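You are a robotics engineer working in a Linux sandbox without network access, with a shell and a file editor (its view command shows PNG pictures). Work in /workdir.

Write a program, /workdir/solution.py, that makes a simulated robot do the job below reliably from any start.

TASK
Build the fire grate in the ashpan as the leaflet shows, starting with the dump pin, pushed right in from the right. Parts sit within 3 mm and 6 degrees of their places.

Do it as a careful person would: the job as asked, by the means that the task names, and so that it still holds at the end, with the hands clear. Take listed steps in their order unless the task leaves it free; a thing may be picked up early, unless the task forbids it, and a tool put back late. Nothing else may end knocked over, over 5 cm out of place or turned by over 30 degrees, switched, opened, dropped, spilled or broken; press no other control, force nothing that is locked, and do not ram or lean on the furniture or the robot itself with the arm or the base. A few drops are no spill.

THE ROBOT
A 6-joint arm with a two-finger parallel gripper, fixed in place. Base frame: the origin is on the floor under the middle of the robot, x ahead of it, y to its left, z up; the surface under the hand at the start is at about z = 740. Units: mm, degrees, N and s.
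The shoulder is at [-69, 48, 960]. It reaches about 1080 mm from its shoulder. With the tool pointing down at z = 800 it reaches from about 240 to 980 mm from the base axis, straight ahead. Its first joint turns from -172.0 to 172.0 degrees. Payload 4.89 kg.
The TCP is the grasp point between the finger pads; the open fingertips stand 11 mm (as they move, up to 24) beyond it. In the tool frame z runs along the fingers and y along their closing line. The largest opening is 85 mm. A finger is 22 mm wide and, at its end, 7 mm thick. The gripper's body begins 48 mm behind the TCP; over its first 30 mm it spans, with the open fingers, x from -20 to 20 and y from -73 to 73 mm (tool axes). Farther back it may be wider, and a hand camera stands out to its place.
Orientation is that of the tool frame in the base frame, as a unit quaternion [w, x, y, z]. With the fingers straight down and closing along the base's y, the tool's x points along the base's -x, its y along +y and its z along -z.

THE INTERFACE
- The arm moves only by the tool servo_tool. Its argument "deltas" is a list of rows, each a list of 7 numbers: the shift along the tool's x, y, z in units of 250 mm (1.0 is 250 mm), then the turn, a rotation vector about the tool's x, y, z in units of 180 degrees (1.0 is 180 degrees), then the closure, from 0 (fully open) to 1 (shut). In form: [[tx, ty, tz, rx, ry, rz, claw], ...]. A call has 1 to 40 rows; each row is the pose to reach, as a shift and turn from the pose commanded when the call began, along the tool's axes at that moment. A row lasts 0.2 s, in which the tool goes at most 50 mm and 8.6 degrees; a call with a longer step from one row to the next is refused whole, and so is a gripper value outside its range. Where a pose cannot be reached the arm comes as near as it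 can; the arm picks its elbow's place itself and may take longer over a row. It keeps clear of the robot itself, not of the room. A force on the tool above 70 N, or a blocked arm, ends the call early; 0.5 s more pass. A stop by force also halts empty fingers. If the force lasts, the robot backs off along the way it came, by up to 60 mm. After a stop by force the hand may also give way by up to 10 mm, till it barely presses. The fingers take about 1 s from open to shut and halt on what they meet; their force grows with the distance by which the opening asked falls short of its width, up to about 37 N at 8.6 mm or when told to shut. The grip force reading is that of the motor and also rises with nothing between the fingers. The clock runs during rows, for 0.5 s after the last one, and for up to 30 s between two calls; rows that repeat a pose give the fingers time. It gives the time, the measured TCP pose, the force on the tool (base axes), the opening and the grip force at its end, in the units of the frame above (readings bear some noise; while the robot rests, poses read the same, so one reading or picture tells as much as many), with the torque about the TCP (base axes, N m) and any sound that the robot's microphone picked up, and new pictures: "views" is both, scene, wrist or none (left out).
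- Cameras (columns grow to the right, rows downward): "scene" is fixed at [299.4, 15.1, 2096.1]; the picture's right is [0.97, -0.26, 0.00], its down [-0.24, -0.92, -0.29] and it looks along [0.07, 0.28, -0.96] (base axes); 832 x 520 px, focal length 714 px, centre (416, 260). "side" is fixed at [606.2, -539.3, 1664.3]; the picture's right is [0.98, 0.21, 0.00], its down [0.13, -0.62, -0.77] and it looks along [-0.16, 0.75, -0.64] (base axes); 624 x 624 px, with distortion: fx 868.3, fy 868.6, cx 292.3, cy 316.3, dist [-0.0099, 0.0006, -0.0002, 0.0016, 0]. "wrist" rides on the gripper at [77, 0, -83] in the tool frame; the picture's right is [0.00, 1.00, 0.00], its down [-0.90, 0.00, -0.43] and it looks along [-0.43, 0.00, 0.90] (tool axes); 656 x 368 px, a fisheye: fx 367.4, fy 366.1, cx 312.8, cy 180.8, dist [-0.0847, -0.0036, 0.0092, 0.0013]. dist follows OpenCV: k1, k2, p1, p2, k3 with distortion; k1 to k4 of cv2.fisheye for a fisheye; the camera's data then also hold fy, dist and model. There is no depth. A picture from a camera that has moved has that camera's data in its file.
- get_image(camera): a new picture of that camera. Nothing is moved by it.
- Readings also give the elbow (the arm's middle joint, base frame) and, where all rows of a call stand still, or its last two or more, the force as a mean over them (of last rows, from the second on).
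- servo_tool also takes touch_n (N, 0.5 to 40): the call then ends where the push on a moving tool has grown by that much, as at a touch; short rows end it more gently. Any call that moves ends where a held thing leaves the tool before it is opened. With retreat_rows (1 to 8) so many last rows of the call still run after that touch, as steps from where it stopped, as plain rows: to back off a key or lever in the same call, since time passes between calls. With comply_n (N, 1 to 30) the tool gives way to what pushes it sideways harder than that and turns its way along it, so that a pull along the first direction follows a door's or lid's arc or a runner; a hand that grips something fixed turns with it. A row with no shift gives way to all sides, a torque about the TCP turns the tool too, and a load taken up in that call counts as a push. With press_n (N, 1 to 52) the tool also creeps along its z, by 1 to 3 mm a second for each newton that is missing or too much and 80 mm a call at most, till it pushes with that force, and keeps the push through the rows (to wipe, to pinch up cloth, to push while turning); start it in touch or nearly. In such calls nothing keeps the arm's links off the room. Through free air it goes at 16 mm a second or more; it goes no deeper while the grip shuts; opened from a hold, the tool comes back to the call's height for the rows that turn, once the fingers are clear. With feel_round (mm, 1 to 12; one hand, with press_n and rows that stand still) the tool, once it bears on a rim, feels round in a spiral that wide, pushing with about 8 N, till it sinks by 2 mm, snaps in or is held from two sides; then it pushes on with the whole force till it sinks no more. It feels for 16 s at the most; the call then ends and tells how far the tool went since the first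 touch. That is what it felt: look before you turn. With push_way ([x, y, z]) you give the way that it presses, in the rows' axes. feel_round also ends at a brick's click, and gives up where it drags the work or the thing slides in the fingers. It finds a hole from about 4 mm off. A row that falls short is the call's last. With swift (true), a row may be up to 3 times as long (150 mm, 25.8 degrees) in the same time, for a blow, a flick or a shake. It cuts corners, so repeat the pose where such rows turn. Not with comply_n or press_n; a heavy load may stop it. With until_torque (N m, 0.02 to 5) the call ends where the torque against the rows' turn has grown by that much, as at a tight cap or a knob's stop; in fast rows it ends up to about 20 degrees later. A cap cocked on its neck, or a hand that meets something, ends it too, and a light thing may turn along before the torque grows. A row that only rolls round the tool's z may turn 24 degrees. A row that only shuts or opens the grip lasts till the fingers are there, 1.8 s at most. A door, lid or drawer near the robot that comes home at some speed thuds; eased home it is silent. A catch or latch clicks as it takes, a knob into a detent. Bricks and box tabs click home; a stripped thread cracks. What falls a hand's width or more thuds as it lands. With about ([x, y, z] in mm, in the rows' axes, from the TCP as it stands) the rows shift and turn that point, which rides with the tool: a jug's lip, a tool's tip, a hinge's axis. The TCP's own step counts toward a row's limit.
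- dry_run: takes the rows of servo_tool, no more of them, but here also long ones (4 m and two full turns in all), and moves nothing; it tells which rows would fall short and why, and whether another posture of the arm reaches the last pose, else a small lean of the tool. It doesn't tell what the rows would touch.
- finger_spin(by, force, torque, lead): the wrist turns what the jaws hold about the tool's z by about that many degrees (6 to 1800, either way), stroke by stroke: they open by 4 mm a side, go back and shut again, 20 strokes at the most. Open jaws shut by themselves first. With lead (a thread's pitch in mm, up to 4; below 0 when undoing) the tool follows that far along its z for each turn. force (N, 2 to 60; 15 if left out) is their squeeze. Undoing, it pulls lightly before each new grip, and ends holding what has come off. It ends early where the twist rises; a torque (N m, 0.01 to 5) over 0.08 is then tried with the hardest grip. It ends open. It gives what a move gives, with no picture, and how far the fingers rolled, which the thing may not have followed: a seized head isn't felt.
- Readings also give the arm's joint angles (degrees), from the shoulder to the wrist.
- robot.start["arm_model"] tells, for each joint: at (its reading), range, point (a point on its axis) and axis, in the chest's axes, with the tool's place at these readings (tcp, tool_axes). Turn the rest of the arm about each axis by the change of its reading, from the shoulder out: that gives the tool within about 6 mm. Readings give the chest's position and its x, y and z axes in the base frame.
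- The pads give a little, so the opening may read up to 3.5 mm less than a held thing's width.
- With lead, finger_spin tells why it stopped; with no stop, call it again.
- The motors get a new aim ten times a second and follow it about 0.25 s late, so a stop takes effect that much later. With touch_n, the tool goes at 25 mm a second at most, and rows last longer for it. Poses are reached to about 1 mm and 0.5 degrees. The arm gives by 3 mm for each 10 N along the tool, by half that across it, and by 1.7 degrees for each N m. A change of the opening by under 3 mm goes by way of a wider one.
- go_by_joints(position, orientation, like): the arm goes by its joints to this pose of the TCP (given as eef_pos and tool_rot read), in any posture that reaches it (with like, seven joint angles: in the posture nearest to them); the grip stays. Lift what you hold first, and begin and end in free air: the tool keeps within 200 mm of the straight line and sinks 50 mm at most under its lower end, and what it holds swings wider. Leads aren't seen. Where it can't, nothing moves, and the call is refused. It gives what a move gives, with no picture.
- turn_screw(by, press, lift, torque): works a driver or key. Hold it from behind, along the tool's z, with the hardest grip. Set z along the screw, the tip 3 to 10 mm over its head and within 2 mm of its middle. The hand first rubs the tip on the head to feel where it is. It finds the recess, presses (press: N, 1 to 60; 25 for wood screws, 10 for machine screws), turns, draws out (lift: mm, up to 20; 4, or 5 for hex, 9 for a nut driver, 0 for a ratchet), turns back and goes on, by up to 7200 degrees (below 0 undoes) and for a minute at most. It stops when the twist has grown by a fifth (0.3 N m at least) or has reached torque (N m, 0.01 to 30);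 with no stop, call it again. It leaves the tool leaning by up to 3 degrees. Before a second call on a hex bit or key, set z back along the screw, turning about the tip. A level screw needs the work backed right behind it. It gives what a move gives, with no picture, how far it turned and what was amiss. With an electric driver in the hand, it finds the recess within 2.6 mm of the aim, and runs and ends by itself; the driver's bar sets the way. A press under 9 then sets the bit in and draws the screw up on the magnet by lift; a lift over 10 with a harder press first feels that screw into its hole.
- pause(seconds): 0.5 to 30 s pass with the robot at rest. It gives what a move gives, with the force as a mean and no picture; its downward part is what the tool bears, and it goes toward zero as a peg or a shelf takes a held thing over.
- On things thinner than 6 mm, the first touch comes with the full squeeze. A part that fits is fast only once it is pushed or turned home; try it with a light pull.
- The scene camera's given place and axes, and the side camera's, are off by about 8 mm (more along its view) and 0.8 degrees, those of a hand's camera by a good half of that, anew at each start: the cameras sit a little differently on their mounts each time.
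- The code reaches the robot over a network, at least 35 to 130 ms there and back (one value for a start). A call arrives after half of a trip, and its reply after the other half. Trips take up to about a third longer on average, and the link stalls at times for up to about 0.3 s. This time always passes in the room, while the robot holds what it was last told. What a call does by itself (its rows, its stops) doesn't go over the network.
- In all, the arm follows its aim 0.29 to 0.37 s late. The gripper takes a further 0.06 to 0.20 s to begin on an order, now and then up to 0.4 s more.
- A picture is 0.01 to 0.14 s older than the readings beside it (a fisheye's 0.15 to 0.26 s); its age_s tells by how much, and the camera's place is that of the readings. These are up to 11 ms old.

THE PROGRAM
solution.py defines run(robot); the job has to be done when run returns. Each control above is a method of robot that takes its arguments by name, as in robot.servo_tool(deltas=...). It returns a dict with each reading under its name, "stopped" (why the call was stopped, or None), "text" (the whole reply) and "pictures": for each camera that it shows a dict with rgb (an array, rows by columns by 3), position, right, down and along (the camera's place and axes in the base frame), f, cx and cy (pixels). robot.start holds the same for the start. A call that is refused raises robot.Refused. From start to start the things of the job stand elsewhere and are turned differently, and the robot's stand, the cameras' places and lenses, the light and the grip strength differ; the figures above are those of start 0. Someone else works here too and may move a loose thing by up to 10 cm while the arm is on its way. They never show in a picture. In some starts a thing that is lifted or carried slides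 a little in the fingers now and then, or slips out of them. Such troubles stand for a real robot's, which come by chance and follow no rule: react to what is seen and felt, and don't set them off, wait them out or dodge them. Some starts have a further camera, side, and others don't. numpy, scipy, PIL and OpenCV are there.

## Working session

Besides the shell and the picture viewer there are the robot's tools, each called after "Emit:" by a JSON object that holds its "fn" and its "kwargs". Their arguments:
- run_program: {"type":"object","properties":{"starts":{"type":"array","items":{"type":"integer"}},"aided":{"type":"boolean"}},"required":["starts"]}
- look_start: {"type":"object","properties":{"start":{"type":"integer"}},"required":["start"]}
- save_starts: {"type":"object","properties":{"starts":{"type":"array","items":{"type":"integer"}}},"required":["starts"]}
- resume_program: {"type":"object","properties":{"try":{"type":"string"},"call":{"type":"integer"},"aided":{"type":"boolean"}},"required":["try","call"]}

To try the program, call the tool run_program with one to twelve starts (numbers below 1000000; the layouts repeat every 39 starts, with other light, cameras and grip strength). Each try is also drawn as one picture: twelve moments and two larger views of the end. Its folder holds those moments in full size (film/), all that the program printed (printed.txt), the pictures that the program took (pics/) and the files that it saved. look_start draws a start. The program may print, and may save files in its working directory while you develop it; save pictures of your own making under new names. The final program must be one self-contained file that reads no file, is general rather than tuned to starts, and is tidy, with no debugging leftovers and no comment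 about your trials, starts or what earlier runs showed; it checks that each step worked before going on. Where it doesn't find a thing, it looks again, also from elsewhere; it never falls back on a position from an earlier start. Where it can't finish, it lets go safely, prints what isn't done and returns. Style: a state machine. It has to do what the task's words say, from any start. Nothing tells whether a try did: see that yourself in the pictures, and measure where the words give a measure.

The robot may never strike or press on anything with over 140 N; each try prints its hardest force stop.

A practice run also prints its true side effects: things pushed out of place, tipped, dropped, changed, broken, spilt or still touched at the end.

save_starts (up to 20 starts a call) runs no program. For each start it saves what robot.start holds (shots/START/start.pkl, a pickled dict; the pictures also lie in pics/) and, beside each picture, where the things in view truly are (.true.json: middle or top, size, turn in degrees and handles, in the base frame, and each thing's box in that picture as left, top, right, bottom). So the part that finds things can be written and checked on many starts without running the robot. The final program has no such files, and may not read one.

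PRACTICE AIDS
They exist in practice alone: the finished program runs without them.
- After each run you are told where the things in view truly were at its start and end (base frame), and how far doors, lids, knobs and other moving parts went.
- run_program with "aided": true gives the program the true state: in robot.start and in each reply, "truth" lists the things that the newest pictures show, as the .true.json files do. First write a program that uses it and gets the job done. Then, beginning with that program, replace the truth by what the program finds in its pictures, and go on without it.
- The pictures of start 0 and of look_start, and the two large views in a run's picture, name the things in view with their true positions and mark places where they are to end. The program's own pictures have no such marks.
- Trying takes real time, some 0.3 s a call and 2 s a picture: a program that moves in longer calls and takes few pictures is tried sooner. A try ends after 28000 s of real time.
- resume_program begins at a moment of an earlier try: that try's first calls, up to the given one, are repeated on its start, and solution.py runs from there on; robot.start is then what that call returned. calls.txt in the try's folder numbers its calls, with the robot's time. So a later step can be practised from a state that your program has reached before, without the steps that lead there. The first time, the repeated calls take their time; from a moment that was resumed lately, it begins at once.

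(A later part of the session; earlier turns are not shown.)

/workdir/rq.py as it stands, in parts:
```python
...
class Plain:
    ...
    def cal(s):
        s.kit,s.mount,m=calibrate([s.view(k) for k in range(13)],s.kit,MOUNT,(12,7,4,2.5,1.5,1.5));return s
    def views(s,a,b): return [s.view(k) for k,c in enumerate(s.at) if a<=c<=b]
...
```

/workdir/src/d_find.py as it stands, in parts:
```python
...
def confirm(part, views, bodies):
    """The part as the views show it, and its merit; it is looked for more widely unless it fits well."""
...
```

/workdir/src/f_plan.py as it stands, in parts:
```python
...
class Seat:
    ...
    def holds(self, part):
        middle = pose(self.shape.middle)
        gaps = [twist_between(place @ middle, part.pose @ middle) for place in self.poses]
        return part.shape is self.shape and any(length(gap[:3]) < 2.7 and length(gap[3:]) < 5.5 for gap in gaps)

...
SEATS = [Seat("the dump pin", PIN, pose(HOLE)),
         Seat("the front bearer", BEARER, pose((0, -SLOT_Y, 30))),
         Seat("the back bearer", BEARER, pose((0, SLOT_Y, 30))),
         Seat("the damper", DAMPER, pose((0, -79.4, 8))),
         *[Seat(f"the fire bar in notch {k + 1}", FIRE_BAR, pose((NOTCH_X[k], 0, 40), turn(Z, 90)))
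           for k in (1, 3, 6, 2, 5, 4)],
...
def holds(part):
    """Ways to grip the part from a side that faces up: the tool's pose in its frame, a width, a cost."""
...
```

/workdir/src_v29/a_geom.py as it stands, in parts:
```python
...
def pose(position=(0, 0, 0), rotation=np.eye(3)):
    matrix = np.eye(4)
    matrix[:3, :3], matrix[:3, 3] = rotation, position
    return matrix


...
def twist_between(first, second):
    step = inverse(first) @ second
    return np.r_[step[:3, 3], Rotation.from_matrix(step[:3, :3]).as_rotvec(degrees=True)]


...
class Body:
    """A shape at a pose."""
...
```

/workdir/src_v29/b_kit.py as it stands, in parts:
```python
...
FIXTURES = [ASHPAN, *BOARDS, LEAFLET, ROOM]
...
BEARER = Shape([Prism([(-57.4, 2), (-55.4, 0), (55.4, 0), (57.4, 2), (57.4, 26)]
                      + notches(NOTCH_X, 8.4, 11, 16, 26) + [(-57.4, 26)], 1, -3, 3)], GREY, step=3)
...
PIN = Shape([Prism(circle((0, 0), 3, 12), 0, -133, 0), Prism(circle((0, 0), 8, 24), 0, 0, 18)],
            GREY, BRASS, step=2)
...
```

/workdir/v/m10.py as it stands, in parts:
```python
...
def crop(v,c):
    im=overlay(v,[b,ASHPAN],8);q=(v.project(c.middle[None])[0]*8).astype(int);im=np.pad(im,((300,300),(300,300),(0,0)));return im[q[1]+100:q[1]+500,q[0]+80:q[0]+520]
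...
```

```bash
cd /workdir && cat > t_226.py <<'EOF'
from rq import *
p=Plain('034_start226').cal()
bodies={s:Body(s.shape,s.pose) for s in SEATS}
vs=p.views(393,402)
for s,b in bodies.items():
    if s.shape in (PIN,BEARER): continue
    seen,m=confirm(b,vs,FIXTURES+[o for o in bodies.values() if o is not b])
    print('  ',s.name,round(m,2),s.holds(seen),twist_between(b.pose@pose(b.shape.middle),seen.pose@pose(b.shape.middle)).round(1))
p=Plain('034_start227').cal()
ks=[k for k,c in enumerate(p.at) if c in (280,283,301,304,314,329,335,347,351,354,357,360,364,367,387,390)]
M=Image.new('RGB',(1600,1200))
from PIL import ImageDraw
for i,k in enumerate(ks):
    im=Image.open(p.files[k]).convert('RGB').crop((130,30,530,330));ImageDraw.Draw(im).text((4,4),str(p.at[k]),fill=(255,255,0));M.paste(im,((i%4)*400,(i//4)*300))
M.save('m.png')
EOF
time python3 t_226.py
```

```text
   the damper 0.43 True [ 0.2  0.2  0.3  0.3  0.4 -0.7]
   the fire bar in notch 2 0.89 True [ 0.3 -0.5  0.5  1.6 -0.2  0.1]
   the fire bar in notch 4 0.65 True [-0.2 -0.1 -0.2  0.4 -0.2  0.1]
   the fire bar in notch 7 0.77 True [-0.2 -1.   0.5 -3.  -0.2  0.1]
   the fire bar in notch 3 0.73 True [-0.1 -0.4 -0.2 -0.1 -0.2  0.1]
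   the fire bar in notch 6 0.63 True [ 0.2 -0.4 -0.2  0.7 -0.3  0.1]
   the fire bar in notch 5 0.65 True [-0.1 -0.6 -0.2  0.5 -0.2  0.1]
   the left side bar 0.9 True [ 0.4  0.1  0.2  1.2 -0.2  0.4]
   the right side bar 0.8 True [-0.4 -0.3  0.   1.2 -0.1 -0.2]
   the fire arch 0.62 True [ 0.2  0.   0.9  0.4 -0.2 -0. ]
real	0m7.321s
user	0m7.341s
sys	0m0.167s
```

View /workdir/m.png

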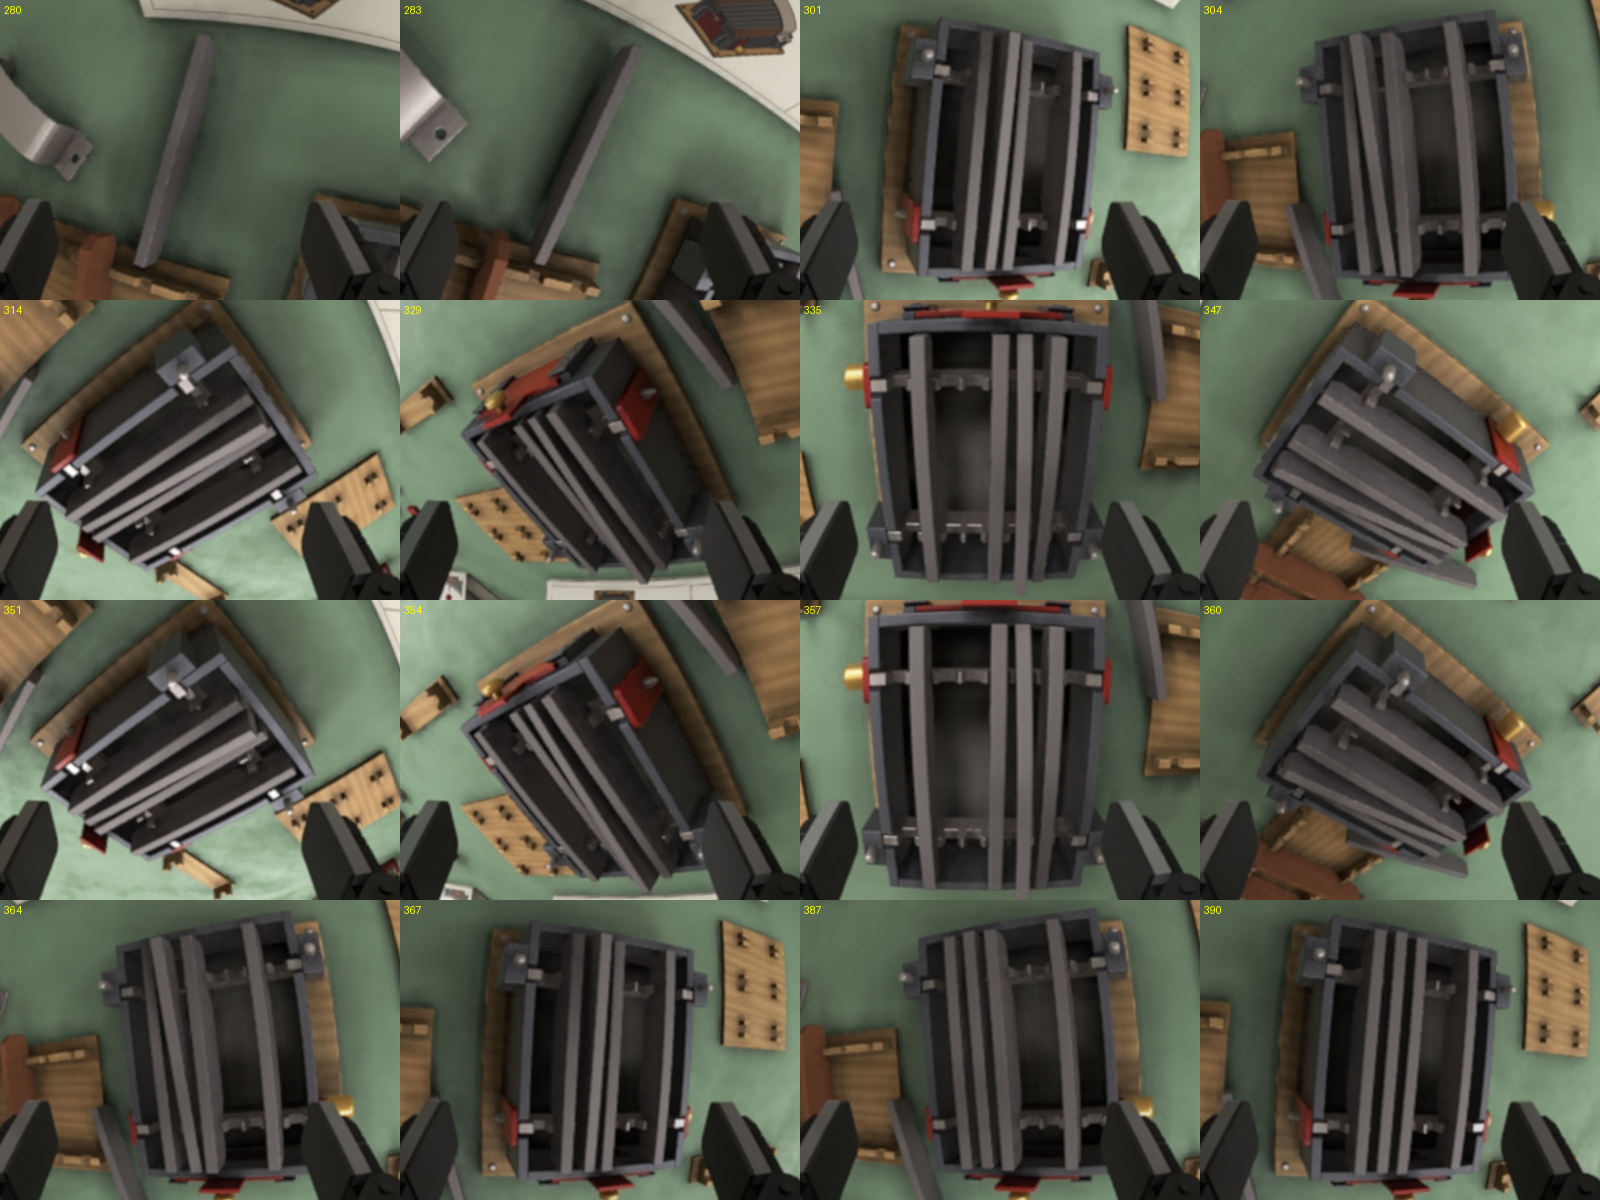

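Emit:
{"fn": "run_program", "kwargs": {"starts": [234,235,236,237,238,239,240,241,242,243,244,245]}}

```text
start 234: the program ran to its end; ended at 1302 s after 931 calls; force stops 3, the hardest at 90 N; side effects: none; picture: runs/035_start234/film.png
truly, at the start (base frame, mm): tall side bar middle [272.0, 598.0, 768.0], turned -45.0 degrees; grey fire bar middle [402.0, 677.0, 754.0], turned 16.0 degrees; grey fire bar middle [371.0, 391.0, 743.0], turned -23.0 degrees; grey fire bar middle [293.0, 576.0, 764.0], turned -45.0 degrees; grey fire bar middle [315.0, 555.0, 764.0], turned -45.0 degrees; grey fire bar middle [429.0, 202.0, 754.0], turned 168.0 degrees; grey fire bar middle [380.0, 270.0, 754.0], turned -22.0 degrees; tall side bar middle [336.0, 534.0, 768.0], turned -45.0 degrees; toothed bearer middle [647.0, 315.0, 759.0], turned -45.0 degrees; toothed bearer middle [679.0, 346.0, 759.0], turned -45.0 degrees; red damper middle [707.0, 374.0, 779.0], turned -45.0 degrees; dump pin middle [585.0, 249.0, 748.0], turned -10.0 degrees; steel fire arch middle [83.0, 602.0, 760.0], turned 86.0 degrees
truly, at the end (base frame, mm): tall side bar middle [272.0, 598.0, 768.0], turned -45.0 degrees; grey fire bar middle [315.0, 666.0, 748.0], turned -135.0 degrees; grey fire bar middle [371.0, 391.0, 743.0], turned -23.0 degrees; grey fire bar middle [294.0, 576.0, 764.0], turned -45.0 degrees; grey fire bar middle [313.0, 554.0, 764.0], turned -45.0 degrees; grey fire bar middle [429.0, 202.0, 754.0], turned 168.0 degrees; grey fire bar middle [380.0, 270.0, 754.0], turned -22.0 degrees; tall side bar middle [335.0, 533.0, 769.0], turned -45.0 degrees; toothed bearer middle [647.0, 315.0, 759.0], turned -45.0 degrees; toothed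 bearer middle [679.0, 346.0, 759.0], turned -45.0 degrees; red damper middle [707.0, 374.0, 779.0], turned -45.0 degrees; dump pin middle [585.0, 249.0, 748.0], turned -10.0 degrees; steel fire arch middle [83.0, 602.0, 760.0], turned 86.0 degrees; red spring buckle middle [824.0, 223.0, 765.0], turned -39.0 degrees; iron axlebox middle [873.0, 159.0, 762.0], turned -45.0 degrees; red clamp block middle [778.0, 177.0, 744.0], turned -52.0 degrees
SURVEY: the hand met something
SURVEY: the hand met something
SURVEY: the ashpan and the boards do not fit the pictures
SURVEY: the ashpan and the boards do not fit the pictures
SURVEY: the ashpan and the boards do not fit the pictures
SURVEY: the hand met something
SURVEY: the ashpan and the boards do not fit the pictures
SURVEY: the ashpan and the boards do not fit the pictures
SURVEY: the ashpan and the boards do not fit the pictures
SURVEY: the ashpan and the boards do not fit the pictures
SURVEY: the ashpan and the boards do not fit the pictures
SURVEY: the ashpan and the boards do not fit the pictures
SURVEY: the ashpan and the boards do not fit the pictures
SURVEY: the ashpan and the boards do not fit the pictures
SURVEY: the ashpan and the boards do not fit the pictures
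SURVEY: the ashpan and the boards do not fit the pictures
SURVEY: the ashpan and the boards do not fit the pictures
SURVEY: the ashpan and the boards do not fit the pictures
SURVEY: the ashpan and the boards do not fit the pictures
SURVEY: the ashpan and the boards do not fit the pictures
SURVEY: the ashpan and the boards do not fit the pictures
SURVEY: the ashpan and the boards do not fit the pictures
SURVEY: the ashpan and the boards do not fit the pictures
SURVEY: the ashpan and the boards do not fit the pictures
Not done: the dump pin is not in its place.
Not done: the front bearer is not in its place.
Not done: the back bearer is not in its place.
Not done: the damper is not in its place.
Not done: the fire bar in notch 2 is not in its place.
Not done: the fire bar in notch 4 is not in its place.
Not done: the fire bar in notch 7 is not in its place.
Not done: the fire bar in notch 3 is not in its place.
Not done: the fire bar in notch 6 is not in its place.
Not done: the fire bar in notch 5 is not in its place.
Not done: the left side bar is not in its place.
Not done: the right side bar is not in its place.
Not done: the fire arch is not in its place.

start 235: the program ran to its end; ended at 722 s after 439 calls; force stops 0; side effects: none; picture: runs/035_start235/film.png
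truly, at the start (base frame, mm): tall side bar middle [665.0, 80.0, 768.0], turned -90.0 degrees; grey fire bar middle [621.0, 216.0, 754.0], turned -92.0 degrees; grey fire bar middle [577.0, 188.0, 754.0], turned 92.0 degrees; grey fire bar middle [649.0, -117.0, 754.0], turned 89.0 degrees; grey fire bar middle [553.0, -85.0, 754.0], turned 82.0 degrees; grey fire bar middle [496.0, -316.0, 754.0], turned -132.0 degrees; grey fire bar middle [503.0, -186.0, 754.0], turned -42.0 degrees; tall side bar middle [665.0, -10.0, 768.0], turned -90.0 degrees; toothed bearer middle [730.0, -385.0, 759.0], turned -90.0 degrees; toothed bearer middle [775.0, -385.0, 759.0], turned -90.0 degrees; red damper middle [815.0, -385.0, 779.0], turned -90.0 degrees; dump pin middle [656.0, -460.0, 746.0], turned 100.0 degrees; steel fire arch middle [769.0, 181.0, 760.0], turned -84.0 degrees; brass hanger nut middle [615.0, -550.0, 745.0], turned -90.0 degrees; brass hanger nut middle [615.0, -600.0, 745.0], turned -90.0 degrees; steel centre nut middle [670.0, -575.0, 746.0], turned -90.0 degrees
truly, at the end (base frame, mm): tall side bar middle [699.0, -156.0, 798.0], turned -90.0 degrees; grey fire bar middle [701.0, -218.0, 794.0], turned -90.0 degrees; grey fire bar middle [701.0, -181.0, 794.0], turned 90.0 degrees; grey fire bar middle [699.0, -206.0, 794.0], turned 90.0 degrees; grey fire bar middle [699.0, -231.0, 794.0], turned 90.0 degrees; grey fire bar middle [699.0, -193.0, 794.0], turned -90.0 degrees; grey fire bar middle [699.0, -168.0, 794.0], turned -90.0 degrees; tall side bar middle [700.0, -243.0, 798.0], turned -90.0 degrees; toothed bearer middle [655.0, -200.0, 783.0], turned -90.0 degrees; toothed bearer middle [745.0, -199.0, 783.0], turned -90.0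 degrees; red damper middle [615.0, -199.0, 781.0], turned -90.0 degrees; dump pin middle [655.0, -206.0, 767.0], turned -90.0 degrees; steel fire arch middle [750.0, -199.0, 818.0], turned -90.0 degrees; fire grate leaflet middle [953.0, -132.0, 873.0], turned -88.0 degrees; brass hanger nut middle [615.0, -550.0, 745.0], turned -90.0 degrees; red clamp block middle [725.0, -575.0, 744.0], turned -97.0 degrees

start 236: the program ran to its end; ended at 963 s after 633 calls; force stops 0; side effects: none; picture: runs/035_start236/film.png
truly, at the start (base frame, mm): tall side bar middle [308.0, 562.0, 768.0], turned -45.0 degrees; grey fire bar middle [197.0, 568.0, 754.0], turned 142.0 degrees; grey fire bar middle [286.0, 583.0, 764.0], turned -45.0 degrees; grey fire bar middle [365.0, 330.0, 754.0], turned 162.0 degrees; grey fire bar middle [350.0, 520.0, 764.0], turned -45.0 degrees; grey fire bar middle [460.0, 611.0, 754.0], turned -171.0 degrees; grey fire bar middle [601.0, 264.0, 754.0], turned -172.0 degrees; tall side bar middle [371.0, 499.0, 768.0], turned -45.0 degrees; toothed bearer middle [682.0, 279.0, 759.0], turned -45.0 degrees; toothed bearer middle [714.0, 311.0, 759.0], turned -45.0 degrees; red damper middle [742.0, 339.0, 779.0], turned -45.0 degrees; dump pin middle [566.0, 149.0, 748.0], turned 99.0 degrees; steel fire arch middle [344.0, 749.0, 760.0], turned 94.0 degrees
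truly, at the end (base frame, mm): tall side bar middle [500.0, 421.0, 798.0], turned -45.0 degrees; grey fire bar middle [535.0, 385.0, 794.0], turned 135.0 degrees; grey fire bar middle [509.0, 412.0, 794.0], turned -45.0 degrees; grey fire bar middle [517.0, 402.0, 794.0], turned 135.0 degrees; grey fire bar middle [526.0, 394.0, 794.0], turned -45.0 degrees; grey fire bar middle [552.0, 367.0, 794.0], turned 135.0 degrees; grey fire bar middle [543.0, 375.0, 794.0], turned 135.0 degrees; tall side bar middle [562.0, 359.0, 798.0], turned -45.0 degrees; toothed bearer middle [498.0, 357.0, 783.0], turned -45.0 degrees; toothed bearer middle [562.0, 421.0, 783.0], turned -45.0 degrees; red damper middle [470.0, 329.0, 781.0], turned -45.0 degrees; dump pin middle [503.0, 352.0, 767.0], turned -45.0 degrees; steel fire arch middle [566.0, 424.0, 818.0], turned 135.0 degrees; fire grate leaflet middle [712.0, 582.0, 873.0], turned -46.0 degrees; brass hanger nut middle [718.0, 81.0, 745.0], turned -45.0 degrees; red clamp block middle [813.0, 141.0, 744.0], turned -52.0 degrees
CHECK: the left side bar is not in its place

start 237: the program ran to its end; ended at 1139 s after 779 calls; force stops 0; side effects: none; picture: runs/035_start237/film.png
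truly, at the start (base frame, mm): tall side bar middle [665.0, 80.0, 768.0], turned -90.0 degrees; grey fire bar middle [742.0, 185.0, 754.0], turned 54.0 degrees; grey fire bar middle [552.0, -55.0, 754.0], turned 7.0 degrees; grey fire bar middle [849.0, 3.0, 754.0], turned 2.0 degrees; grey fire bar middle [665.0, 20.0, 764.0], turned -90.0 degrees; grey fire bar middle [515.0, -250.0, 754.0], turned 45.0 degrees; grey fire bar middle [740.0, -284.0, 754.0], turned -93.0 degrees; tall side bar middle [665.0, -10.0, 768.0], turned -90.0 degrees; toothed bearer middle [730.0, -385.0, 759.0], turned -90.0 degrees; toothed bearer middle [775.0, -385.0, 759.0], turned -90.0 degrees; red damper middle [815.0, -385.0, 779.0], turned -90.0 degrees; dump pin middle [638.0, -458.0, 746.0], turned -132.0 degrees; steel fire arch middle [784.0, 31.0, 760.0], turned 99.0 degrees
truly, at the end (base frame, mm): tall side bar middle [700.0, -157.0, 798.0], turned -90.0 degrees; grey fire bar middle [700.0, -206.0, 794.0], turned 90.0 degrees; grey fire bar middle [699.0, -182.0, 794.0], turned 90.0 degrees; grey fire bar middle [700.0, -232.0, 794.0], turned -90.0 degrees; grey fire bar middle [699.0, -169.0, 794.0], turned -90.0 degrees; grey fire bar middle [699.0, -194.0, 794.0], turned 90.0 degrees; grey fire bar middle [700.0, -219.0, 794.0], turned -90.0 degrees; tall side bar middle [699.0, -244.0, 798.0], turned -90.0 degrees; toothed bearer middle [745.0, -200.0, 783.0], turned -90.0 degrees; toothed bearer middle [655.0, -200.0, 783.0], turned -90.0 degrees; red damper middle [615.0, -200.0, 781.0], turned -90.0 degrees; dump pin middle [655.0, -206.0, 767.0], turned -90.0 degrees; steel fire arch middle [750.0, -199.0, 818.0], turned 90.0 degrees; fire grate leaflet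 middle [981.0, -238.0, 873.0], turned -90.0 degrees; red spring buckle middle [790.0, -575.0, 765.0], turned -84.0 degrees; red clamp block middle [725.0, -575.0, 744.0], turned -97.0 degrees
CARRY: the fingers do not hold the part
CHECK: the fire bar in notch 6 is not in its place
GRASP: the fingers do not hold the part

start 238: the program ran to its end; ended at 1026 s after 654 calls; force stops 0; side effects: none; picture: runs/035_start238/film.png
truly, at the start (base frame, mm): tall side bar middle [272.0, 598.0, 768.0], turned -45.0 degrees; grey fire bar middle [162.0, 704.0, 754.0], turned -153.0 degrees; grey fire bar middle [251.0, 619.0, 764.0], turned -45.0 degrees; grey fire bar middle [205.0, 506.0, 754.0], turned 42.0 degrees; grey fire bar middle [291.0, 735.0, 754.0], turned 133.0 degrees; grey fire bar middle [581.0, 326.0, 755.0], turned -121.0 degrees; grey fire bar middle [323.0, 374.0, 754.0], turned 164.0 degrees; tall side bar middle [336.0, 534.0, 768.0], turned -45.0 degrees; toothed bearer middle [647.0, 315.0, 759.0], turned -45.0 degrees; toothed bearer middle [679.0, 346.0, 759.0], turned -45.0 degrees; red damper middle [707.0, 374.0, 779.0], turned -45.0 degrees; dump pin middle [604.0, 205.0, 746.0], turned 130.0 degrees; steel fire arch middle [452.0, 640.0, 760.0], turned -40.0 degrees
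truly, at the end (base frame, mm): tall side bar middle [464.0, 455.0, 798.0], turned -45.0 degrees; grey fire bar middle [517.0, 402.0, 794.0], turned 135.0 degrees; grey fire bar middle [473.0, 446.0, 794.0], turned -45.0 degrees; grey fire bar middle [499.0, 420.0, 794.0], turned -45.0 degrees; grey fire bar middle [508.0, 411.0, 794.0], turned 135.0 degrees; grey fire bar middle [482.0, 438.0, 794.0], turned -45.0 degrees; grey fire bar middle [491.0, 429.0, 794.0], turned 135.0 degrees; tall side bar middle [526.0, 393.0, 798.0], turned -45.0 degrees; toothed bearer middle [463.0, 392.0, 783.0], turned -45.0 degrees; toothed bearer middle [527.0, 456.0, 783.0], turned -45.0 degrees; red damper middle [435.0, 364.0, 781.0], turned -45.0 degrees; dump pin middle [468.0, 388.0, 767.0], turned -45.0 degrees; steel fire arch middle [530.0, 460.0, 818.0], turned -45.0 degrees; fire grate leaflet middle [694.0, 622.0, 873.0], turned -45.0 degrees; steel centre nut middle [644.0, 132.0, 746.0], turned -41.0 degrees; red spring buckle middle [824.0, 223.0, 765.0], turned -39.0 degrees
CARRY: the part has slipped out
CARRY: the part has slipped out
CARRY: the part has slipped out

start 239: the program ran to its end; ended at 734 s after 432 calls; force stops 0; side effects: none; picture: runs/035_start239/film.png
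truly, at the start (base frame, mm): tall side bar middle [237.0, 633.0, 768.0], turned -45.0 degrees; grey fire bar middle [194.0, 675.0, 764.0], turned -45.0 degrees; grey fire bar middle [197.0, 744.0, 754.0], turned -27.0 degrees; grey fire bar middle [345.0, 356.0, 754.0], turned -158.0 degrees; grey fire bar middle [279.0, 590.0, 764.0], turned -45.0 degrees; grey fire bar middle [331.0, 737.0, 754.0], turned -83.0 degrees; grey fire bar middle [377.0, 494.0, 754.0], turned -46.0 degrees; tall side bar middle [301.0, 569.0, 768.0], turned -45.0 degrees; toothed bearer middle [612.0, 350.0, 759.0], turned -45.0 degrees; toothed bearer middle [643.0, 382.0, 759.0], turned -45.0 degrees; red damper middle [671.0, 410.0, 779.0], turned -45.0 degrees; dump pin middle [437.0, 187.0, 746.0], turned 32.0 degrees; steel fire arch middle [469.0, 635.0, 760.0], turned -49.0 degrees; brass hanger nut middle [647.0, 152.0, 745.0], turned -45.0 degrees; brass hanger nut middle [682.0, 117.0, 745.0], turned -45.0 degrees; steel centre nut middle [704.0, 173.0, 746.0], turned -45.0 degrees
truly, at the end (base frame, mm): tall side bar middle [429.0, 491.0, 798.0], turned -45.0 degrees; grey fire bar middle [437.0, 481.0, 794.0], turned -45.0 degrees; grey fire bar middle [472.0, 446.0, 794.0], turned -45.0 degrees; grey fire bar middle [483.0, 438.0, 794.0], turned 135.0 degrees; grey fire bar middle [454.0, 464.0, 794.0], turned -45.0 degrees; grey fire bar middle [446.0, 473.0, 794.0], turned 135.0 degrees; grey fire bar middle [464.0, 455.0, 794.0], turned -45.0 degrees; tall side bar middle [490.0, 428.0, 798.0], turned -45.0 degrees; toothed bearer middle [428.0, 428.0, 783.0], turned -45.0 degrees; toothed bearer middle [491.0, 492.0, 783.0], turned -45.0 degrees; red damper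 middle [400.0, 399.0, 781.0], turned -45.0 degrees; dump pin middle [432.0, 423.0, 767.0], turned -45.0 degrees; steel fire arch middle [495.0, 495.0, 818.0], turned -45.0 degrees; fire grate leaflet middle [639.0, 675.0, 873.0], turned -43.0 degrees; brass hanger nut middle [647.0, 152.0, 745.0], turned -45.0 degrees; steel centre nut middle [704.0, 173.0, 746.0], turned -45.0 degrees

start 240: the program ran to its end; ended at 1728 s after 1075 calls; force stops 0; side effects: none; picture: runs/035_start240/film.png
truly, at the start (base frame, mm): tall side bar middle [715.0, 280.0, 768.0], turned -90.0 degrees; grey fire bar middle [670.0, 420.0, 754.0], turned -74.0 degrees; grey fire bar middle [591.0, 72.0, 754.0], turned -156.0 degrees; grey fire bar middle [913.0, 199.0, 754.0], turned 177.0 degrees; grey fire bar middle [860.0, 3.0, 743.0], turned -179.0 degrees; grey fire bar middle [715.0, 160.0, 764.0], turned -90.0 degrees; grey fire bar middle [727.0, 90.0, 754.0], turned 95.0 degrees; tall side bar middle [715.0, 190.0, 768.0], turned -90.0 degrees; toothed bearer middle [780.0, -185.0, 759.0], turned -90.0 degrees; toothed bearer middle [825.0, -185.0, 759.0], turned -90.0 degrees; red damper middle [865.0, -185.0, 779.0], turned -90.0 degrees; dump pin middle [676.0, -73.0, 752.0], turned 153.0 degrees; steel fire arch middle [833.0, 225.0, 760.0], turned -96.0 degrees
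truly, at the end (base frame, mm): tall side bar middle [750.0, 44.0, 798.0], turned -90.0 degrees; grey fire bar middle [750.0, 19.0, 794.0], turned -90.0 degrees; grey fire bar middle [751.0, -31.0, 794.0], turned -90.0 degrees; grey fire bar middle [750.0, 6.0, 794.0], turned 90.0 degrees; grey fire bar middle [750.0, -18.0, 794.0], turned -90.0 degrees; grey fire bar middle [750.0, 32.0, 794.0], turned -90.0 degrees; grey fire bar middle [750.0, -7.0, 794.0], turned 90.0 degrees; tall side bar middle [750.0, -43.0, 798.0], turned -90.0 degrees; toothed bearer middle [705.0, 0.0, 783.0], turned -90.0 degrees; toothed bearer middle [795.0, 0.0, 783.0], turned -90.0 degrees; red damper middle [665.0, 0.0, 781.0], turned -90.0 degrees; dump pin middle [705.0, -6.0, 767.0], turned -90.0 degrees; steel fire arch middle [800.0, 0.0, 818.0], turned -90.0 degrees; fire grate leaflet middle [1036.0, -45.0, 873.0], turned -90.0 degrees; red spring buckle middle [840.0, -375.0, 765.0], turned -84.0 degrees; red clamp block middle [775.0, -375.0, 744.0], turned -97.0 degrees
CARRY: the part has slipped out
NUDGE: the part could not be gripped as it lay
CARRY: the part has slipped out
CARRY: the part has slipped out
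NUDGE: the part could not be gripped as it lay
NUDGE: the part could not be gripped as it lay
NUDGE: the part could not be gripped as it lay
CARRY: the part has slipped out
GRASP: the fingers do not hold the part

start 241: the program ran to its end; ended at 837 s after 508 calls; force stops 0; side effects: none; picture: runs/035_start241/film.png
truly, at the start (base frame, mm): tall side bar middle [414.0, 598.0, 768.0], turned -45.0 degrees; grey fire bar middle [371.0, 640.0, 764.0], turned -45.0 degrees; grey fire bar middle [349.0, 711.0, 754.0], turned -54.0 degrees; grey fire bar middle [433.0, 736.0, 754.0], turned 134.0 degrees; grey fire bar middle [456.0, 555.0, 764.0], turned -45.0 degrees; grey fire bar middle [546.0, 262.0, 754.0], turned -124.0 degrees; grey fire bar middle [478.0, 372.0, 755.0], turned -64.0 degrees; tall side bar middle [477.0, 534.0, 768.0], turned -45.0 degrees; toothed bearer middle [788.0, 315.0, 759.0], turned -45.0 degrees; toothed bearer middle [820.0, 346.0, 759.0], turned -45.0 degrees; red damper middle [848.0, 374.0, 779.0], turned -45.0 degrees; dump pin middle [771.0, 181.0, 746.0], turned -146.0 degrees; steel fire arch middle [568.0, 653.0, 760.0], turned -24.0 degrees
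truly, at the end (base frame, mm): tall side bar middle [605.0, 456.0, 798.0], turned -45.0 degrees; grey fire bar middle [614.0, 447.0, 794.0], turned -45.0 degrees; grey fire bar middle [623.0, 438.0, 794.0], turned -45.0 degrees; grey fire bar middle [650.0, 412.0, 794.0], turned 135.0 degrees; grey fire bar middle [632.0, 429.0, 794.0], turned -45.0 degrees; grey fire bar middle [657.0, 402.0, 794.0], turned -45.0 degrees; grey fire bar middle [640.0, 420.0, 794.0], turned -45.0 degrees; tall side bar middle [666.0, 393.0, 798.0], turned -45.0 degrees; toothed bearer middle [668.0, 457.0, 783.0], turned -45.0 degrees; toothed bearer middle [604.0, 393.0, 783.0], turned -45.0 degrees; red damper middle [576.0, 363.0, 781.0], turned -45.0 degrees; dump pin middle [609.0, 388.0, 767.0], turned -45.0 degrees; steel fire arch middle [672.0, 460.0, 818.0], turned -45.0 degrees; fire grate leaflet middle [833.0, 621.0, 873.0], turned -45.0 degrees; red spring buckle middle [965.0, 223.0, 765.0], turned -39.0 degrees; red clamp block middle [919.0, 177.0, 744.0], turned -52.0 degrees
VERIFY: a part has left its place

start 242: the program ran to its end; ended at 1338 s after 834 calls; force stops 0; side effects: none; picture: runs/035_start242/film.png
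truly, at the start (base frame, mm): tall side bar middle [237.0, 633.0, 768.0], turned -45.0 degrees; grey fire bar middle [294.0, 437.0, 754.0], turned -131.0 degrees; grey fire bar middle [119.0, 720.0, 754.0], turned 71.0 degrees; grey fire bar middle [234.0, 450.0, 754.0], turned 41.0 degrees; grey fire bar middle [339.0, 754.0, 754.0], turned 4.0 degrees; grey fire bar middle [357.0, 348.0, 755.0], turned -64.0 degrees; grey fire bar middle [590.0, 492.0, 743.0], turned -4.0 degrees; tall side bar middle [301.0, 569.0, 768.0], turned -45.0 degrees; toothed bearer middle [612.0, 350.0, 759.0], turned -45.0 degrees; toothed bearer middle [646.0, 380.0, 759.0], turned -45.0 degrees; red damper middle [671.0, 410.0, 779.0], turned -45.0 degrees; dump pin middle [555.0, 336.0, 746.0], turned 154.0 degrees; steel fire arch middle [461.0, 611.0, 760.0], turned 160.0 degrees; brass hanger nut middle [647.0, 152.0, 745.0], turned -45.0 degrees; brass hanger nut middle [682.0, 117.0, 745.0], turned -45.0 degrees; brass axlebox cover middle [723.0, 80.0, 756.0], turned -45.0 degrees
truly, at the end (base frame, mm): tall side bar middle [430.0, 491.0, 798.0], turned -45.0 degrees; grey fire bar middle [438.0, 481.0, 794.0], turned -45.0 degrees; grey fire bar middle [446.0, 472.0, 794.0], turned 135.0 degrees; grey fire bar middle [481.0, 437.0, 794.0], turned -45.0 degrees; grey fire bar middle [474.0, 446.0, 794.0], turned -45.0 degrees; grey fire bar middle [455.0, 463.0, 794.0], turned -45.0 degrees; grey fire bar middle [464.0, 455.0, 794.0], turned -45.0 degrees; tall side bar middle [490.0, 427.0, 798.0], turned -45.0 degrees; toothed bearer middle [428.0, 427.0, 783.0], turned -45.0 degrees; toothed bearer middle [492.0, 491.0, 783.0], turned -45.0 degrees; red damper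 middle [400.0, 399.0, 781.0], turned -45.0 degrees; dump pin middle [432.0, 423.0, 767.0], turned -45.0 degrees; steel fire arch middle [495.0, 495.0, 818.0], turned 135.0 degrees; fire grate leaflet middle [657.0, 657.0, 873.0], turned -45.0 degrees; red spring buckle middle [788.0, 258.0, 765.0], turned -39.0 degrees; red clamp block middle [742.0, 212.0, 744.0], turned -52.0 degrees
LOCATE: the part is no longer where it was
LOCATE: the part is no longer where it was
LOCATE: the part is no longer where it was

start 243: the program ran to its end; ended at 1052 s after 713 calls; force stops 0; side effects: none; picture: runs/035_start243/film.png
truly, at the start (base frame, mm): tall side bar middle [343.0, 598.0, 768.0], turned -45.0 degrees; grey fire bar middle [446.0, 735.0, 754.0], turned -25.0 degrees; grey fire bar middle [297.0, 686.0, 754.0], turned 132.0 degrees; grey fire bar middle [364.0, 576.0, 764.0], turned -45.0 degrees; grey fire bar middle [509.0, 590.0, 754.0], turned 42.0 degrees; grey fire bar middle [389.0, 354.0, 754.0], turned -141.0 degrees; grey fire bar middle [449.0, 491.0, 764.0], turned -45.0 degrees; tall side bar middle [407.0, 534.0, 768.0], turned -45.0 degrees; toothed bearer middle [718.0, 315.0, 759.0], turned -45.0 degrees; toothed bearer middle [750.0, 346.0, 759.0], turned -45.0 degrees; red damper middle [777.0, 374.0, 779.0], turned -45.0 degrees; dump pin middle [593.0, 253.0, 748.0], turned 30.0 degrees; steel fire arch middle [267.0, 751.0, 760.0], turned -128.0 degrees
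truly, at the end (base frame, mm): tall side bar middle [534.0, 455.0, 798.0], turned -45.0 degrees; grey fire bar middle [579.0, 411.0, 794.0], turned -45.0 degrees; grey fire bar middle [570.0, 419.0, 794.0], turned 135.0 degrees; grey fire bar middle [544.0, 446.0, 794.0], turned -45.0 degrees; grey fire bar middle [552.0, 437.0, 794.0], turned -45.0 degrees; grey fire bar middle [588.0, 402.0, 794.0], turned 135.0 degrees; grey fire bar middle [561.0, 427.0, 794.0], turned -45.0 degrees; tall side bar middle [596.0, 392.0, 798.0], turned -45.0 degrees; toothed bearer middle [534.0, 392.0, 783.0], turned -45.0 degrees; toothed bearer middle [598.0, 456.0, 783.0], turned -45.0 degrees; red damper middle [506.0, 364.0, 781.0], turned -45.0 degrees; dump pin middle [540.0, 387.0, 767.0], turned -45.0 degrees; steel fire arch middle [601.0, 459.0, 818.0], turned 135.0 degrees; fire grate leaflet middle [761.0, 593.0, 873.0], turned -44.0 degrees; brass hanger nut middle [753.0, 117.0, 745.0], turned -45.0 degrees; red clamp block middle [849.0, 177.0, 744.0], turned -52.0 degrees
GRASP: the fingers do not hold the part
CHECK: the fire bar in notch 2 is not in its place
CARRY: the part has slipped out

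start 244: the program ran to its end; ended at 742 s after 462 calls; force stops 0; side effects: none; picture: runs/035_start244/film.png
truly, at the start (base frame, mm): tall side bar middle [272.0, 598.0, 768.0], turned -45.0 degrees; grey fire bar middle [209.0, 508.0, 754.0], turned -152.0 degrees; grey fire bar middle [189.0, 674.0, 754.0], turned 157.0 degrees; grey fire bar middle [293.0, 576.0, 764.0], turned -45.0 degrees; grey fire bar middle [287.0, 410.0, 754.0], turned -47.0 degrees; grey fire bar middle [404.0, 328.0, 755.0], turned -95.0 degrees; grey fire bar middle [560.0, 527.0, 754.0], turned -106.0 degrees; tall side bar middle [336.0, 534.0, 768.0], turned -45.0 degrees; toothed bearer middle [647.0, 315.0, 759.0], turned -45.0 degrees; toothed bearer middle [679.0, 346.0, 759.0], turned -45.0 degrees; red damper middle [707.0, 374.0, 779.0], turned -45.0 degrees; dump pin middle [570.0, 165.0, 748.0], turned 116.0 degrees; steel fire arch middle [456.0, 766.0, 760.0], turned -156.0 degrees; brass hanger nut middle [682.0, 117.0, 745.0], turned -45.0 degrees; brass hanger nut middle [718.0, 81.0, 745.0], turned -45.0 degrees; brass axlebox cover middle [758.0, 44.0, 756.0], turned -45.0 degrees
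truly, at the end (base frame, mm): tall side bar middle [464.0, 454.0, 798.0], turned -45.0 degrees; grey fire bar middle [491.0, 429.0, 794.0], turned 135.0 degrees; grey fire bar middle [508.0, 410.0, 794.0], turned 135.0 degrees; grey fire bar middle [473.0, 446.0, 794.0], turned -45.0 degrees; grey fire bar middle [481.0, 437.0, 794.0], turned -45.0 degrees; grey fire bar middle [517.0, 402.0, 794.0], turned -45.0 degrees; grey fire bar middle [500.0, 420.0, 794.0], turned 135.0 degrees; tall side bar middle [526.0, 393.0, 798.0], turned -45.0 degrees; toothed bearer middle [463.0, 392.0, 783.0], turned -45.0 degrees; toothed bearer middle [527.0, 456.0, 783.0], turned -45.0 degrees; red damper middle [434.0, 364.0, 781.0], turned -45.0 degrees; dump pin middle [468.0, 388.0, 767.0], turned -45.0 degrees; steel fire arch middle [531.0, 459.0, 818.0], turned 135.0 degrees; fire grate leaflet middle [696.0, 622.0, 873.0], turned -46.0 degrees; red spring buckle middle [824.0, 223.0, 765.0], turned -39.0 degrees; red clamp block middle [778.0, 177.0, 744.0], turned -52.0 degrees

start 245: the program ran to its end; ended at 1076 s after 682 calls; force stops 0; side effects: none; picture: runs/035_start245/film.png
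truly, at the start (base frame, mm): tall side bar middle [378.0, 491.0, 768.0], turned -45.0 degrees; grey fire bar middle [242.0, 491.0, 743.0], turned 113.0 degrees; grey fire bar middle [286.0, 571.0, 754.0], turned 102.0 degrees; grey fire bar middle [400.0, 470.0, 764.0], turned -45.0 degrees; grey fire bar middle [421.0, 449.0, 764.0], turned -45.0 degrees; grey fire bar middle [532.0, 119.0, 754.0], turned -122.0 degrees; grey fire bar middle [397.0, 278.0, 754.0], turned -137.0 degrees; tall side bar middle [442.0, 428.0, 768.0], turned -45.0 degrees; toothed bearer middle [753.0, 209.0, 759.0], turned -45.0 degrees; toothed bearer middle [785.0, 240.0, 759.0], turned -45.0 degrees; red damper middle [813.0, 268.0, 779.0], turned -45.0 degrees; dump pin middle [707.0, 102.0, 746.0], turned -74.0 degrees; steel fire arch middle [527.0, 500.0, 760.0], turned -47.0 degrees; fire grate leaflet middle [783.0, 536.0, 873.0], turned -45.0 degrees
truly, at the end (base frame, mm): tall side bar middle [570.0, 349.0, 798.0], turned -45.0 degrees; grey fire bar middle [605.0, 314.0, 794.0], turned -45.0 degrees; grey fire bar middle [588.0, 332.0, 794.0], turned 135.0 degrees; grey fire bar middle [579.0, 340.0, 794.0], turned -45.0 degrees; grey fire bar middle [597.0, 323.0, 794.0], turned -45.0 degrees; grey fire bar middle [623.0, 296.0, 794.0], turned 135.0 degrees; grey fire bar middle [614.0, 305.0, 794.0], turned 135.0 degrees; tall side bar middle [632.0, 287.0, 798.0], turned -45.0 degrees; toothed bearer middle [569.0, 286.0, 783.0], turned -45.0 degrees; toothed bearer middle [633.0, 350.0, 783.0], turned -45.0 degrees; red damper middle [541.0, 258.0, 781.0], turned -45.0 degrees; dump pin middle [574.0, 282.0, 767.0], turned -45.0 degrees; steel fire arch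 middle [637.0, 354.0, 818.0], turned -45.0 degrees; fire grate leaflet middle [783.0, 536.0, 873.0], turned -45.0 degrees; red spring buckle middle [930.0, 117.0, 765.0], turned -39.0 degrees; red clamp block middle [884.0, 71.0, 744.0], turned -52.0 degrees
GRASP: the part is caught, or has slipped out
CARRY: the part has slipped out
```

```bash
cd /workdir && ls runs/035_start234 runs/035_start234/pics | head -30; head -30 runs/035_start234/calls.txt; grep -n "^def find_kit" -B2 -A48 solution.py; cat t_find.py; cat load.py; cat build.sh
```

```text
runs/035_start234:
calls.txt
film
film.png
pics
printed.txt
solution.py

runs/035_start234/pics:
000_scene.json
000_scene.png
000_side.json
000_side.png
000_wrist.json
000_wrist.png
001_scene.json
001_scene.png
005_wrist.json
005_wrist.png
009_wrist.json
009_wrist.png
019_wrist.json
019_wrist.png
023_wrist.json
023_wrist.png
026_wrist.json
026_wrist.png
030_wrist.json
030_wrist.png
033_wrist.json
1 0.1 s get_image
2 0.9 s dry_run
3 6.8 s servo_tool
4 6.9 s get_image
5 7.1 s dry_run
6 13.1 s servo_tool
7 13.2 s get_image
8 13.4 s dry_run
9 15.8 s servo_tool
10 16.8 s servo_tool
11 18.1 s servo_tool
12 19.1 s servo_tool
13 19.2 s dry_run
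14 24.3 s servo_tool
15 24.3 s get_image
16 24.5 s dry_run
17 30.6 s servo_tool
18 30.6 s get_image
19 30.9 s dry_run
20 34.1 s servo_tool
21 34.2 s get_image
22 34.5 s dry_run
23 37.5 s servo_tool
24 37.6 s get_image
25 37.7 s dry_run
26 40.6 s servo_tool
27 40.6 s get_image
28 40.7 s dry_run
29 42.1 s servo_tool
30 43.2 s servo_tool
592-
593-
594:def find_kit(view, around, span, step, yaws):
595-    """Finds the pattern of the wooden boards on the table; gives the kit's pose and a score."""
596-    def boards(points):
597-        gap = np.min([board.distance(points + 3 * Z) for board in BOARDS], 0)
598-        wooden = (gap < 0) & (ASHPAN.distance(points + 10 * Z) > 0)
599-        return (wooden - 0.5 * (~wooden & (gap < 14))) / wooden.sum()
600-
601-    grid = plan_grid(around[:2] - span, around[:2] + span, step, around[2] + 8)
602-    wood = sample(cv2.GaussianBlur(view.shares[WOOD] + view.shares[RED], (0, 0), 1), view.project(grid))
603-    kit, score = match_plan(wood, grid, boards, 385, yaws)
604-    return shifted(kit, -8 * Z), score
605-
606-
607-def find_leaflet(views):
608-    """Finds the front of the leaflet's stand by the bare table around it."""
609-    def front(points):
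610-        gap = np.maximum(abs(points[:, 0]) - 210, -96.5 - points[:, 1])
611-        band = (abs(gap) < 12) & (points[:, 1] < 20)
612-        return band * np.sign(gap) * 2 / band.sum()
613-
614-    grid = plan_grid((-400, 40), (400, 420), 3, 0)
615-    bare = np.max([sample(view.shares[GREEN], view.project(grid)) for view in views], 0)
616-    return match_plan(bare, grid, front, 260, np.arange(-16, 17, 2))
617-
618-# ------------------------------------------------------------------------- finding the parts
619-
620-SURE, GOOD, LIKELY = 0.68, 0.6, 0.4
621-RANDOM = np.random.default_rng(0)
622-SIDES = Z, -Z, Y, -Y
623-NARROW, WIDE = 10.0, 30.0
624-# How each part may lie in a narrow or a wide strip of the plan: a roll, then a turn about z.
625-STANDING, FLAT = [(0, 0), (180, 0)], [(90, 0), (-90, 0)]
626-RESTS = {FIRE_BAR: {NARROW: STANDING, WIDE: FLAT},
627-         SIDE_BAR: {NARROW: STANDING, WIDE: FLAT},
628-         PIN: {NARROW: [(0, 0), (0, 180)]},
629-         ARCH: {WIDE: STANDING + FLAT},
630-         BEARER: {NARROW: STANDING, WIDE: FLAT},
631-         DAMPER: {NARROW: [(0, 0), (0, 180)], WIDE: list(itertools.product((90, -90), range(0, 360, 30)))}}
632-
633-
634-def near(bodies, point, reach):
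635-    return [body for body in bodies if body.distance(point[None])[0] < reach]
636-
637-
638-def clearance(points, bodies):
639-    """The least distance of the points from the bodies and the table."""
640-    return min([points[:, 2].min()] + [body.distance(points).min() for body in bodies])
641-
642-
from sv import *
ALL=[PIN,BEARER,BEARER,DAMPER]+[FIRE_BAR]*6+[SIDE_BAR]*2+[ARCH]
NAME={v:k for k,v in SHAPE_OF.items()}
for s in (list(map(int,sys.argv[1:])) or sorted(FILES)):
    kit,mount,vs=calibrated(s);t=time.time()
    LEAFLET.pose=find_leaflet(vs)[0];found=find_parts(vs,ALL,stored_parts(),FIXTURES);t=time.time()-t
    T=[x for x in truth(s) if x['name'] in SHAPE_OF];out=[];used=set();qs=[]
    for x in T:
        c=apply(inverse(kit),x['centre']);c_=[b for b in found if b.shape is SHAPE_OF[x['name']] and length(b.middle-c)<12]
        if not c_: out.append('MISS %s %s tilt %d'%(x['name'],c.round(),x['tilt']));continue
        b=c_[0];used.add(b);tilt=np.degrees(np.arccos(np.clip(b.pose[2,2],-1,1)));q=examine(Body(b.shape,b.pose),vs,FIXTURES+[o for o in found if o is not b],(1,)*6,(1.5,));qs.append(q)
        if length(b.middle-c)>2.5 or (abs(tilt-x['tilt'])>5 and b.shape is not PIN): out.append('OFF %s %s %s tilt %d/%d q %.2f'%(x['name'],c.round(),(b.middle-c).round(1),tilt,x['tilt'],q))
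    out+=['FALSE %s %s'%(NAME[b.shape],b.middle.round()) for b in found if b not in used]
    print(s,'%.1fs'%t,np.sort(qs)[[0,1,2,-4]],'; '.join(out))
import glob,pickle,time,os,sys
for _f in sorted(glob.glob('/workdir/src/[a-y]_*.py')): exec(compile(open(_f).read(),_f,'exec'))
from common import truth,start,montage,ld
np.set_printoptions(precision=2,suppress=True,linewidth=170)
def true_kit(s):
    d=[t for t in truth(s%39) if t['name']=='red damper'][0];K=turn(Z,d['yaw'])
    return pose(np.r_[d['centre'][:2],740]+K@[-185.4,-114.5,0],K)
SHAPE_OF={'tall side bar':SIDE_BAR,'grey fire bar':FIRE_BAR,'toothed bearer':BEARER,'red damper':DAMPER,'dump pin':PIN,'steel fire arch':ARCH}
def true_body(t,K):
    """pose in kit frame from truth (tilt only for 0/90 guess)"""
    sh=SHAPE_OF[t['name']];R=turn(Z,t['yaw']+(90 if 'bar' in t['name'] and t['tilt']<45 else 0))
    if t['tilt']>45: R=R@turn(X,90)
    c=(sh.low+sh.high)/2
    return Body(sh,inverse(K)@pose(np.array(t['centre'])-R@c,R))
def overlay(v,bodies,s=2,blockers=(),g=.7):
    im=cv2.resize((255*(v.image/255)**g).astype(np.uint8),None,fx=s,fy=s,interpolation=cv2.INTER_CUBIC)
    for b in bodies:
        p,t,o,tint=outline(b,v.pose[:3,3]);seen=v.shows(p,[x for x in bodies if x.shape.colour!=WOOD or x is b]+list(blockers))
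        for q,sil in zip(v.project(p[seen]) if seen.any() else [],tint[seen]>0):
            cv2.circle(im,(int(((q[0]+.5)*s-.5)*16),int(((q[1]+.5)*s-.5)*16)),14,(255,255,0) if sil else (0,255,255),-1,cv2.LINE_AA,4)
    return im
def crop_overlay(v,b,s=3,blockers=(),pad=15,size=(700,420),others=()):
    im=overlay(v,[b,*others],s,blockers);q=v.project(b.skin)*s
    c=((q.min(0)+q.max(0))/2).astype(int);im=np.pad(im,((size[1],)*2,(size[0],)*2,(0,0)))
    c=np.clip(c,0,np.array(v.image.shape[1::-1])*s).astype(int)
    return im[c[1]+size[1]//2:c[1]+size[1]//2+size[1],c[0]+size[0]//2:c[0]+size[0]//2+size[0]]
#!/bin/bash
# build.sh [dev files...]  -> solution.py
cd /workdir; cat src/[a-z]_*.py "$@" > solution.py; python3 -m py_compile solution.py && wc -l solution.py
```

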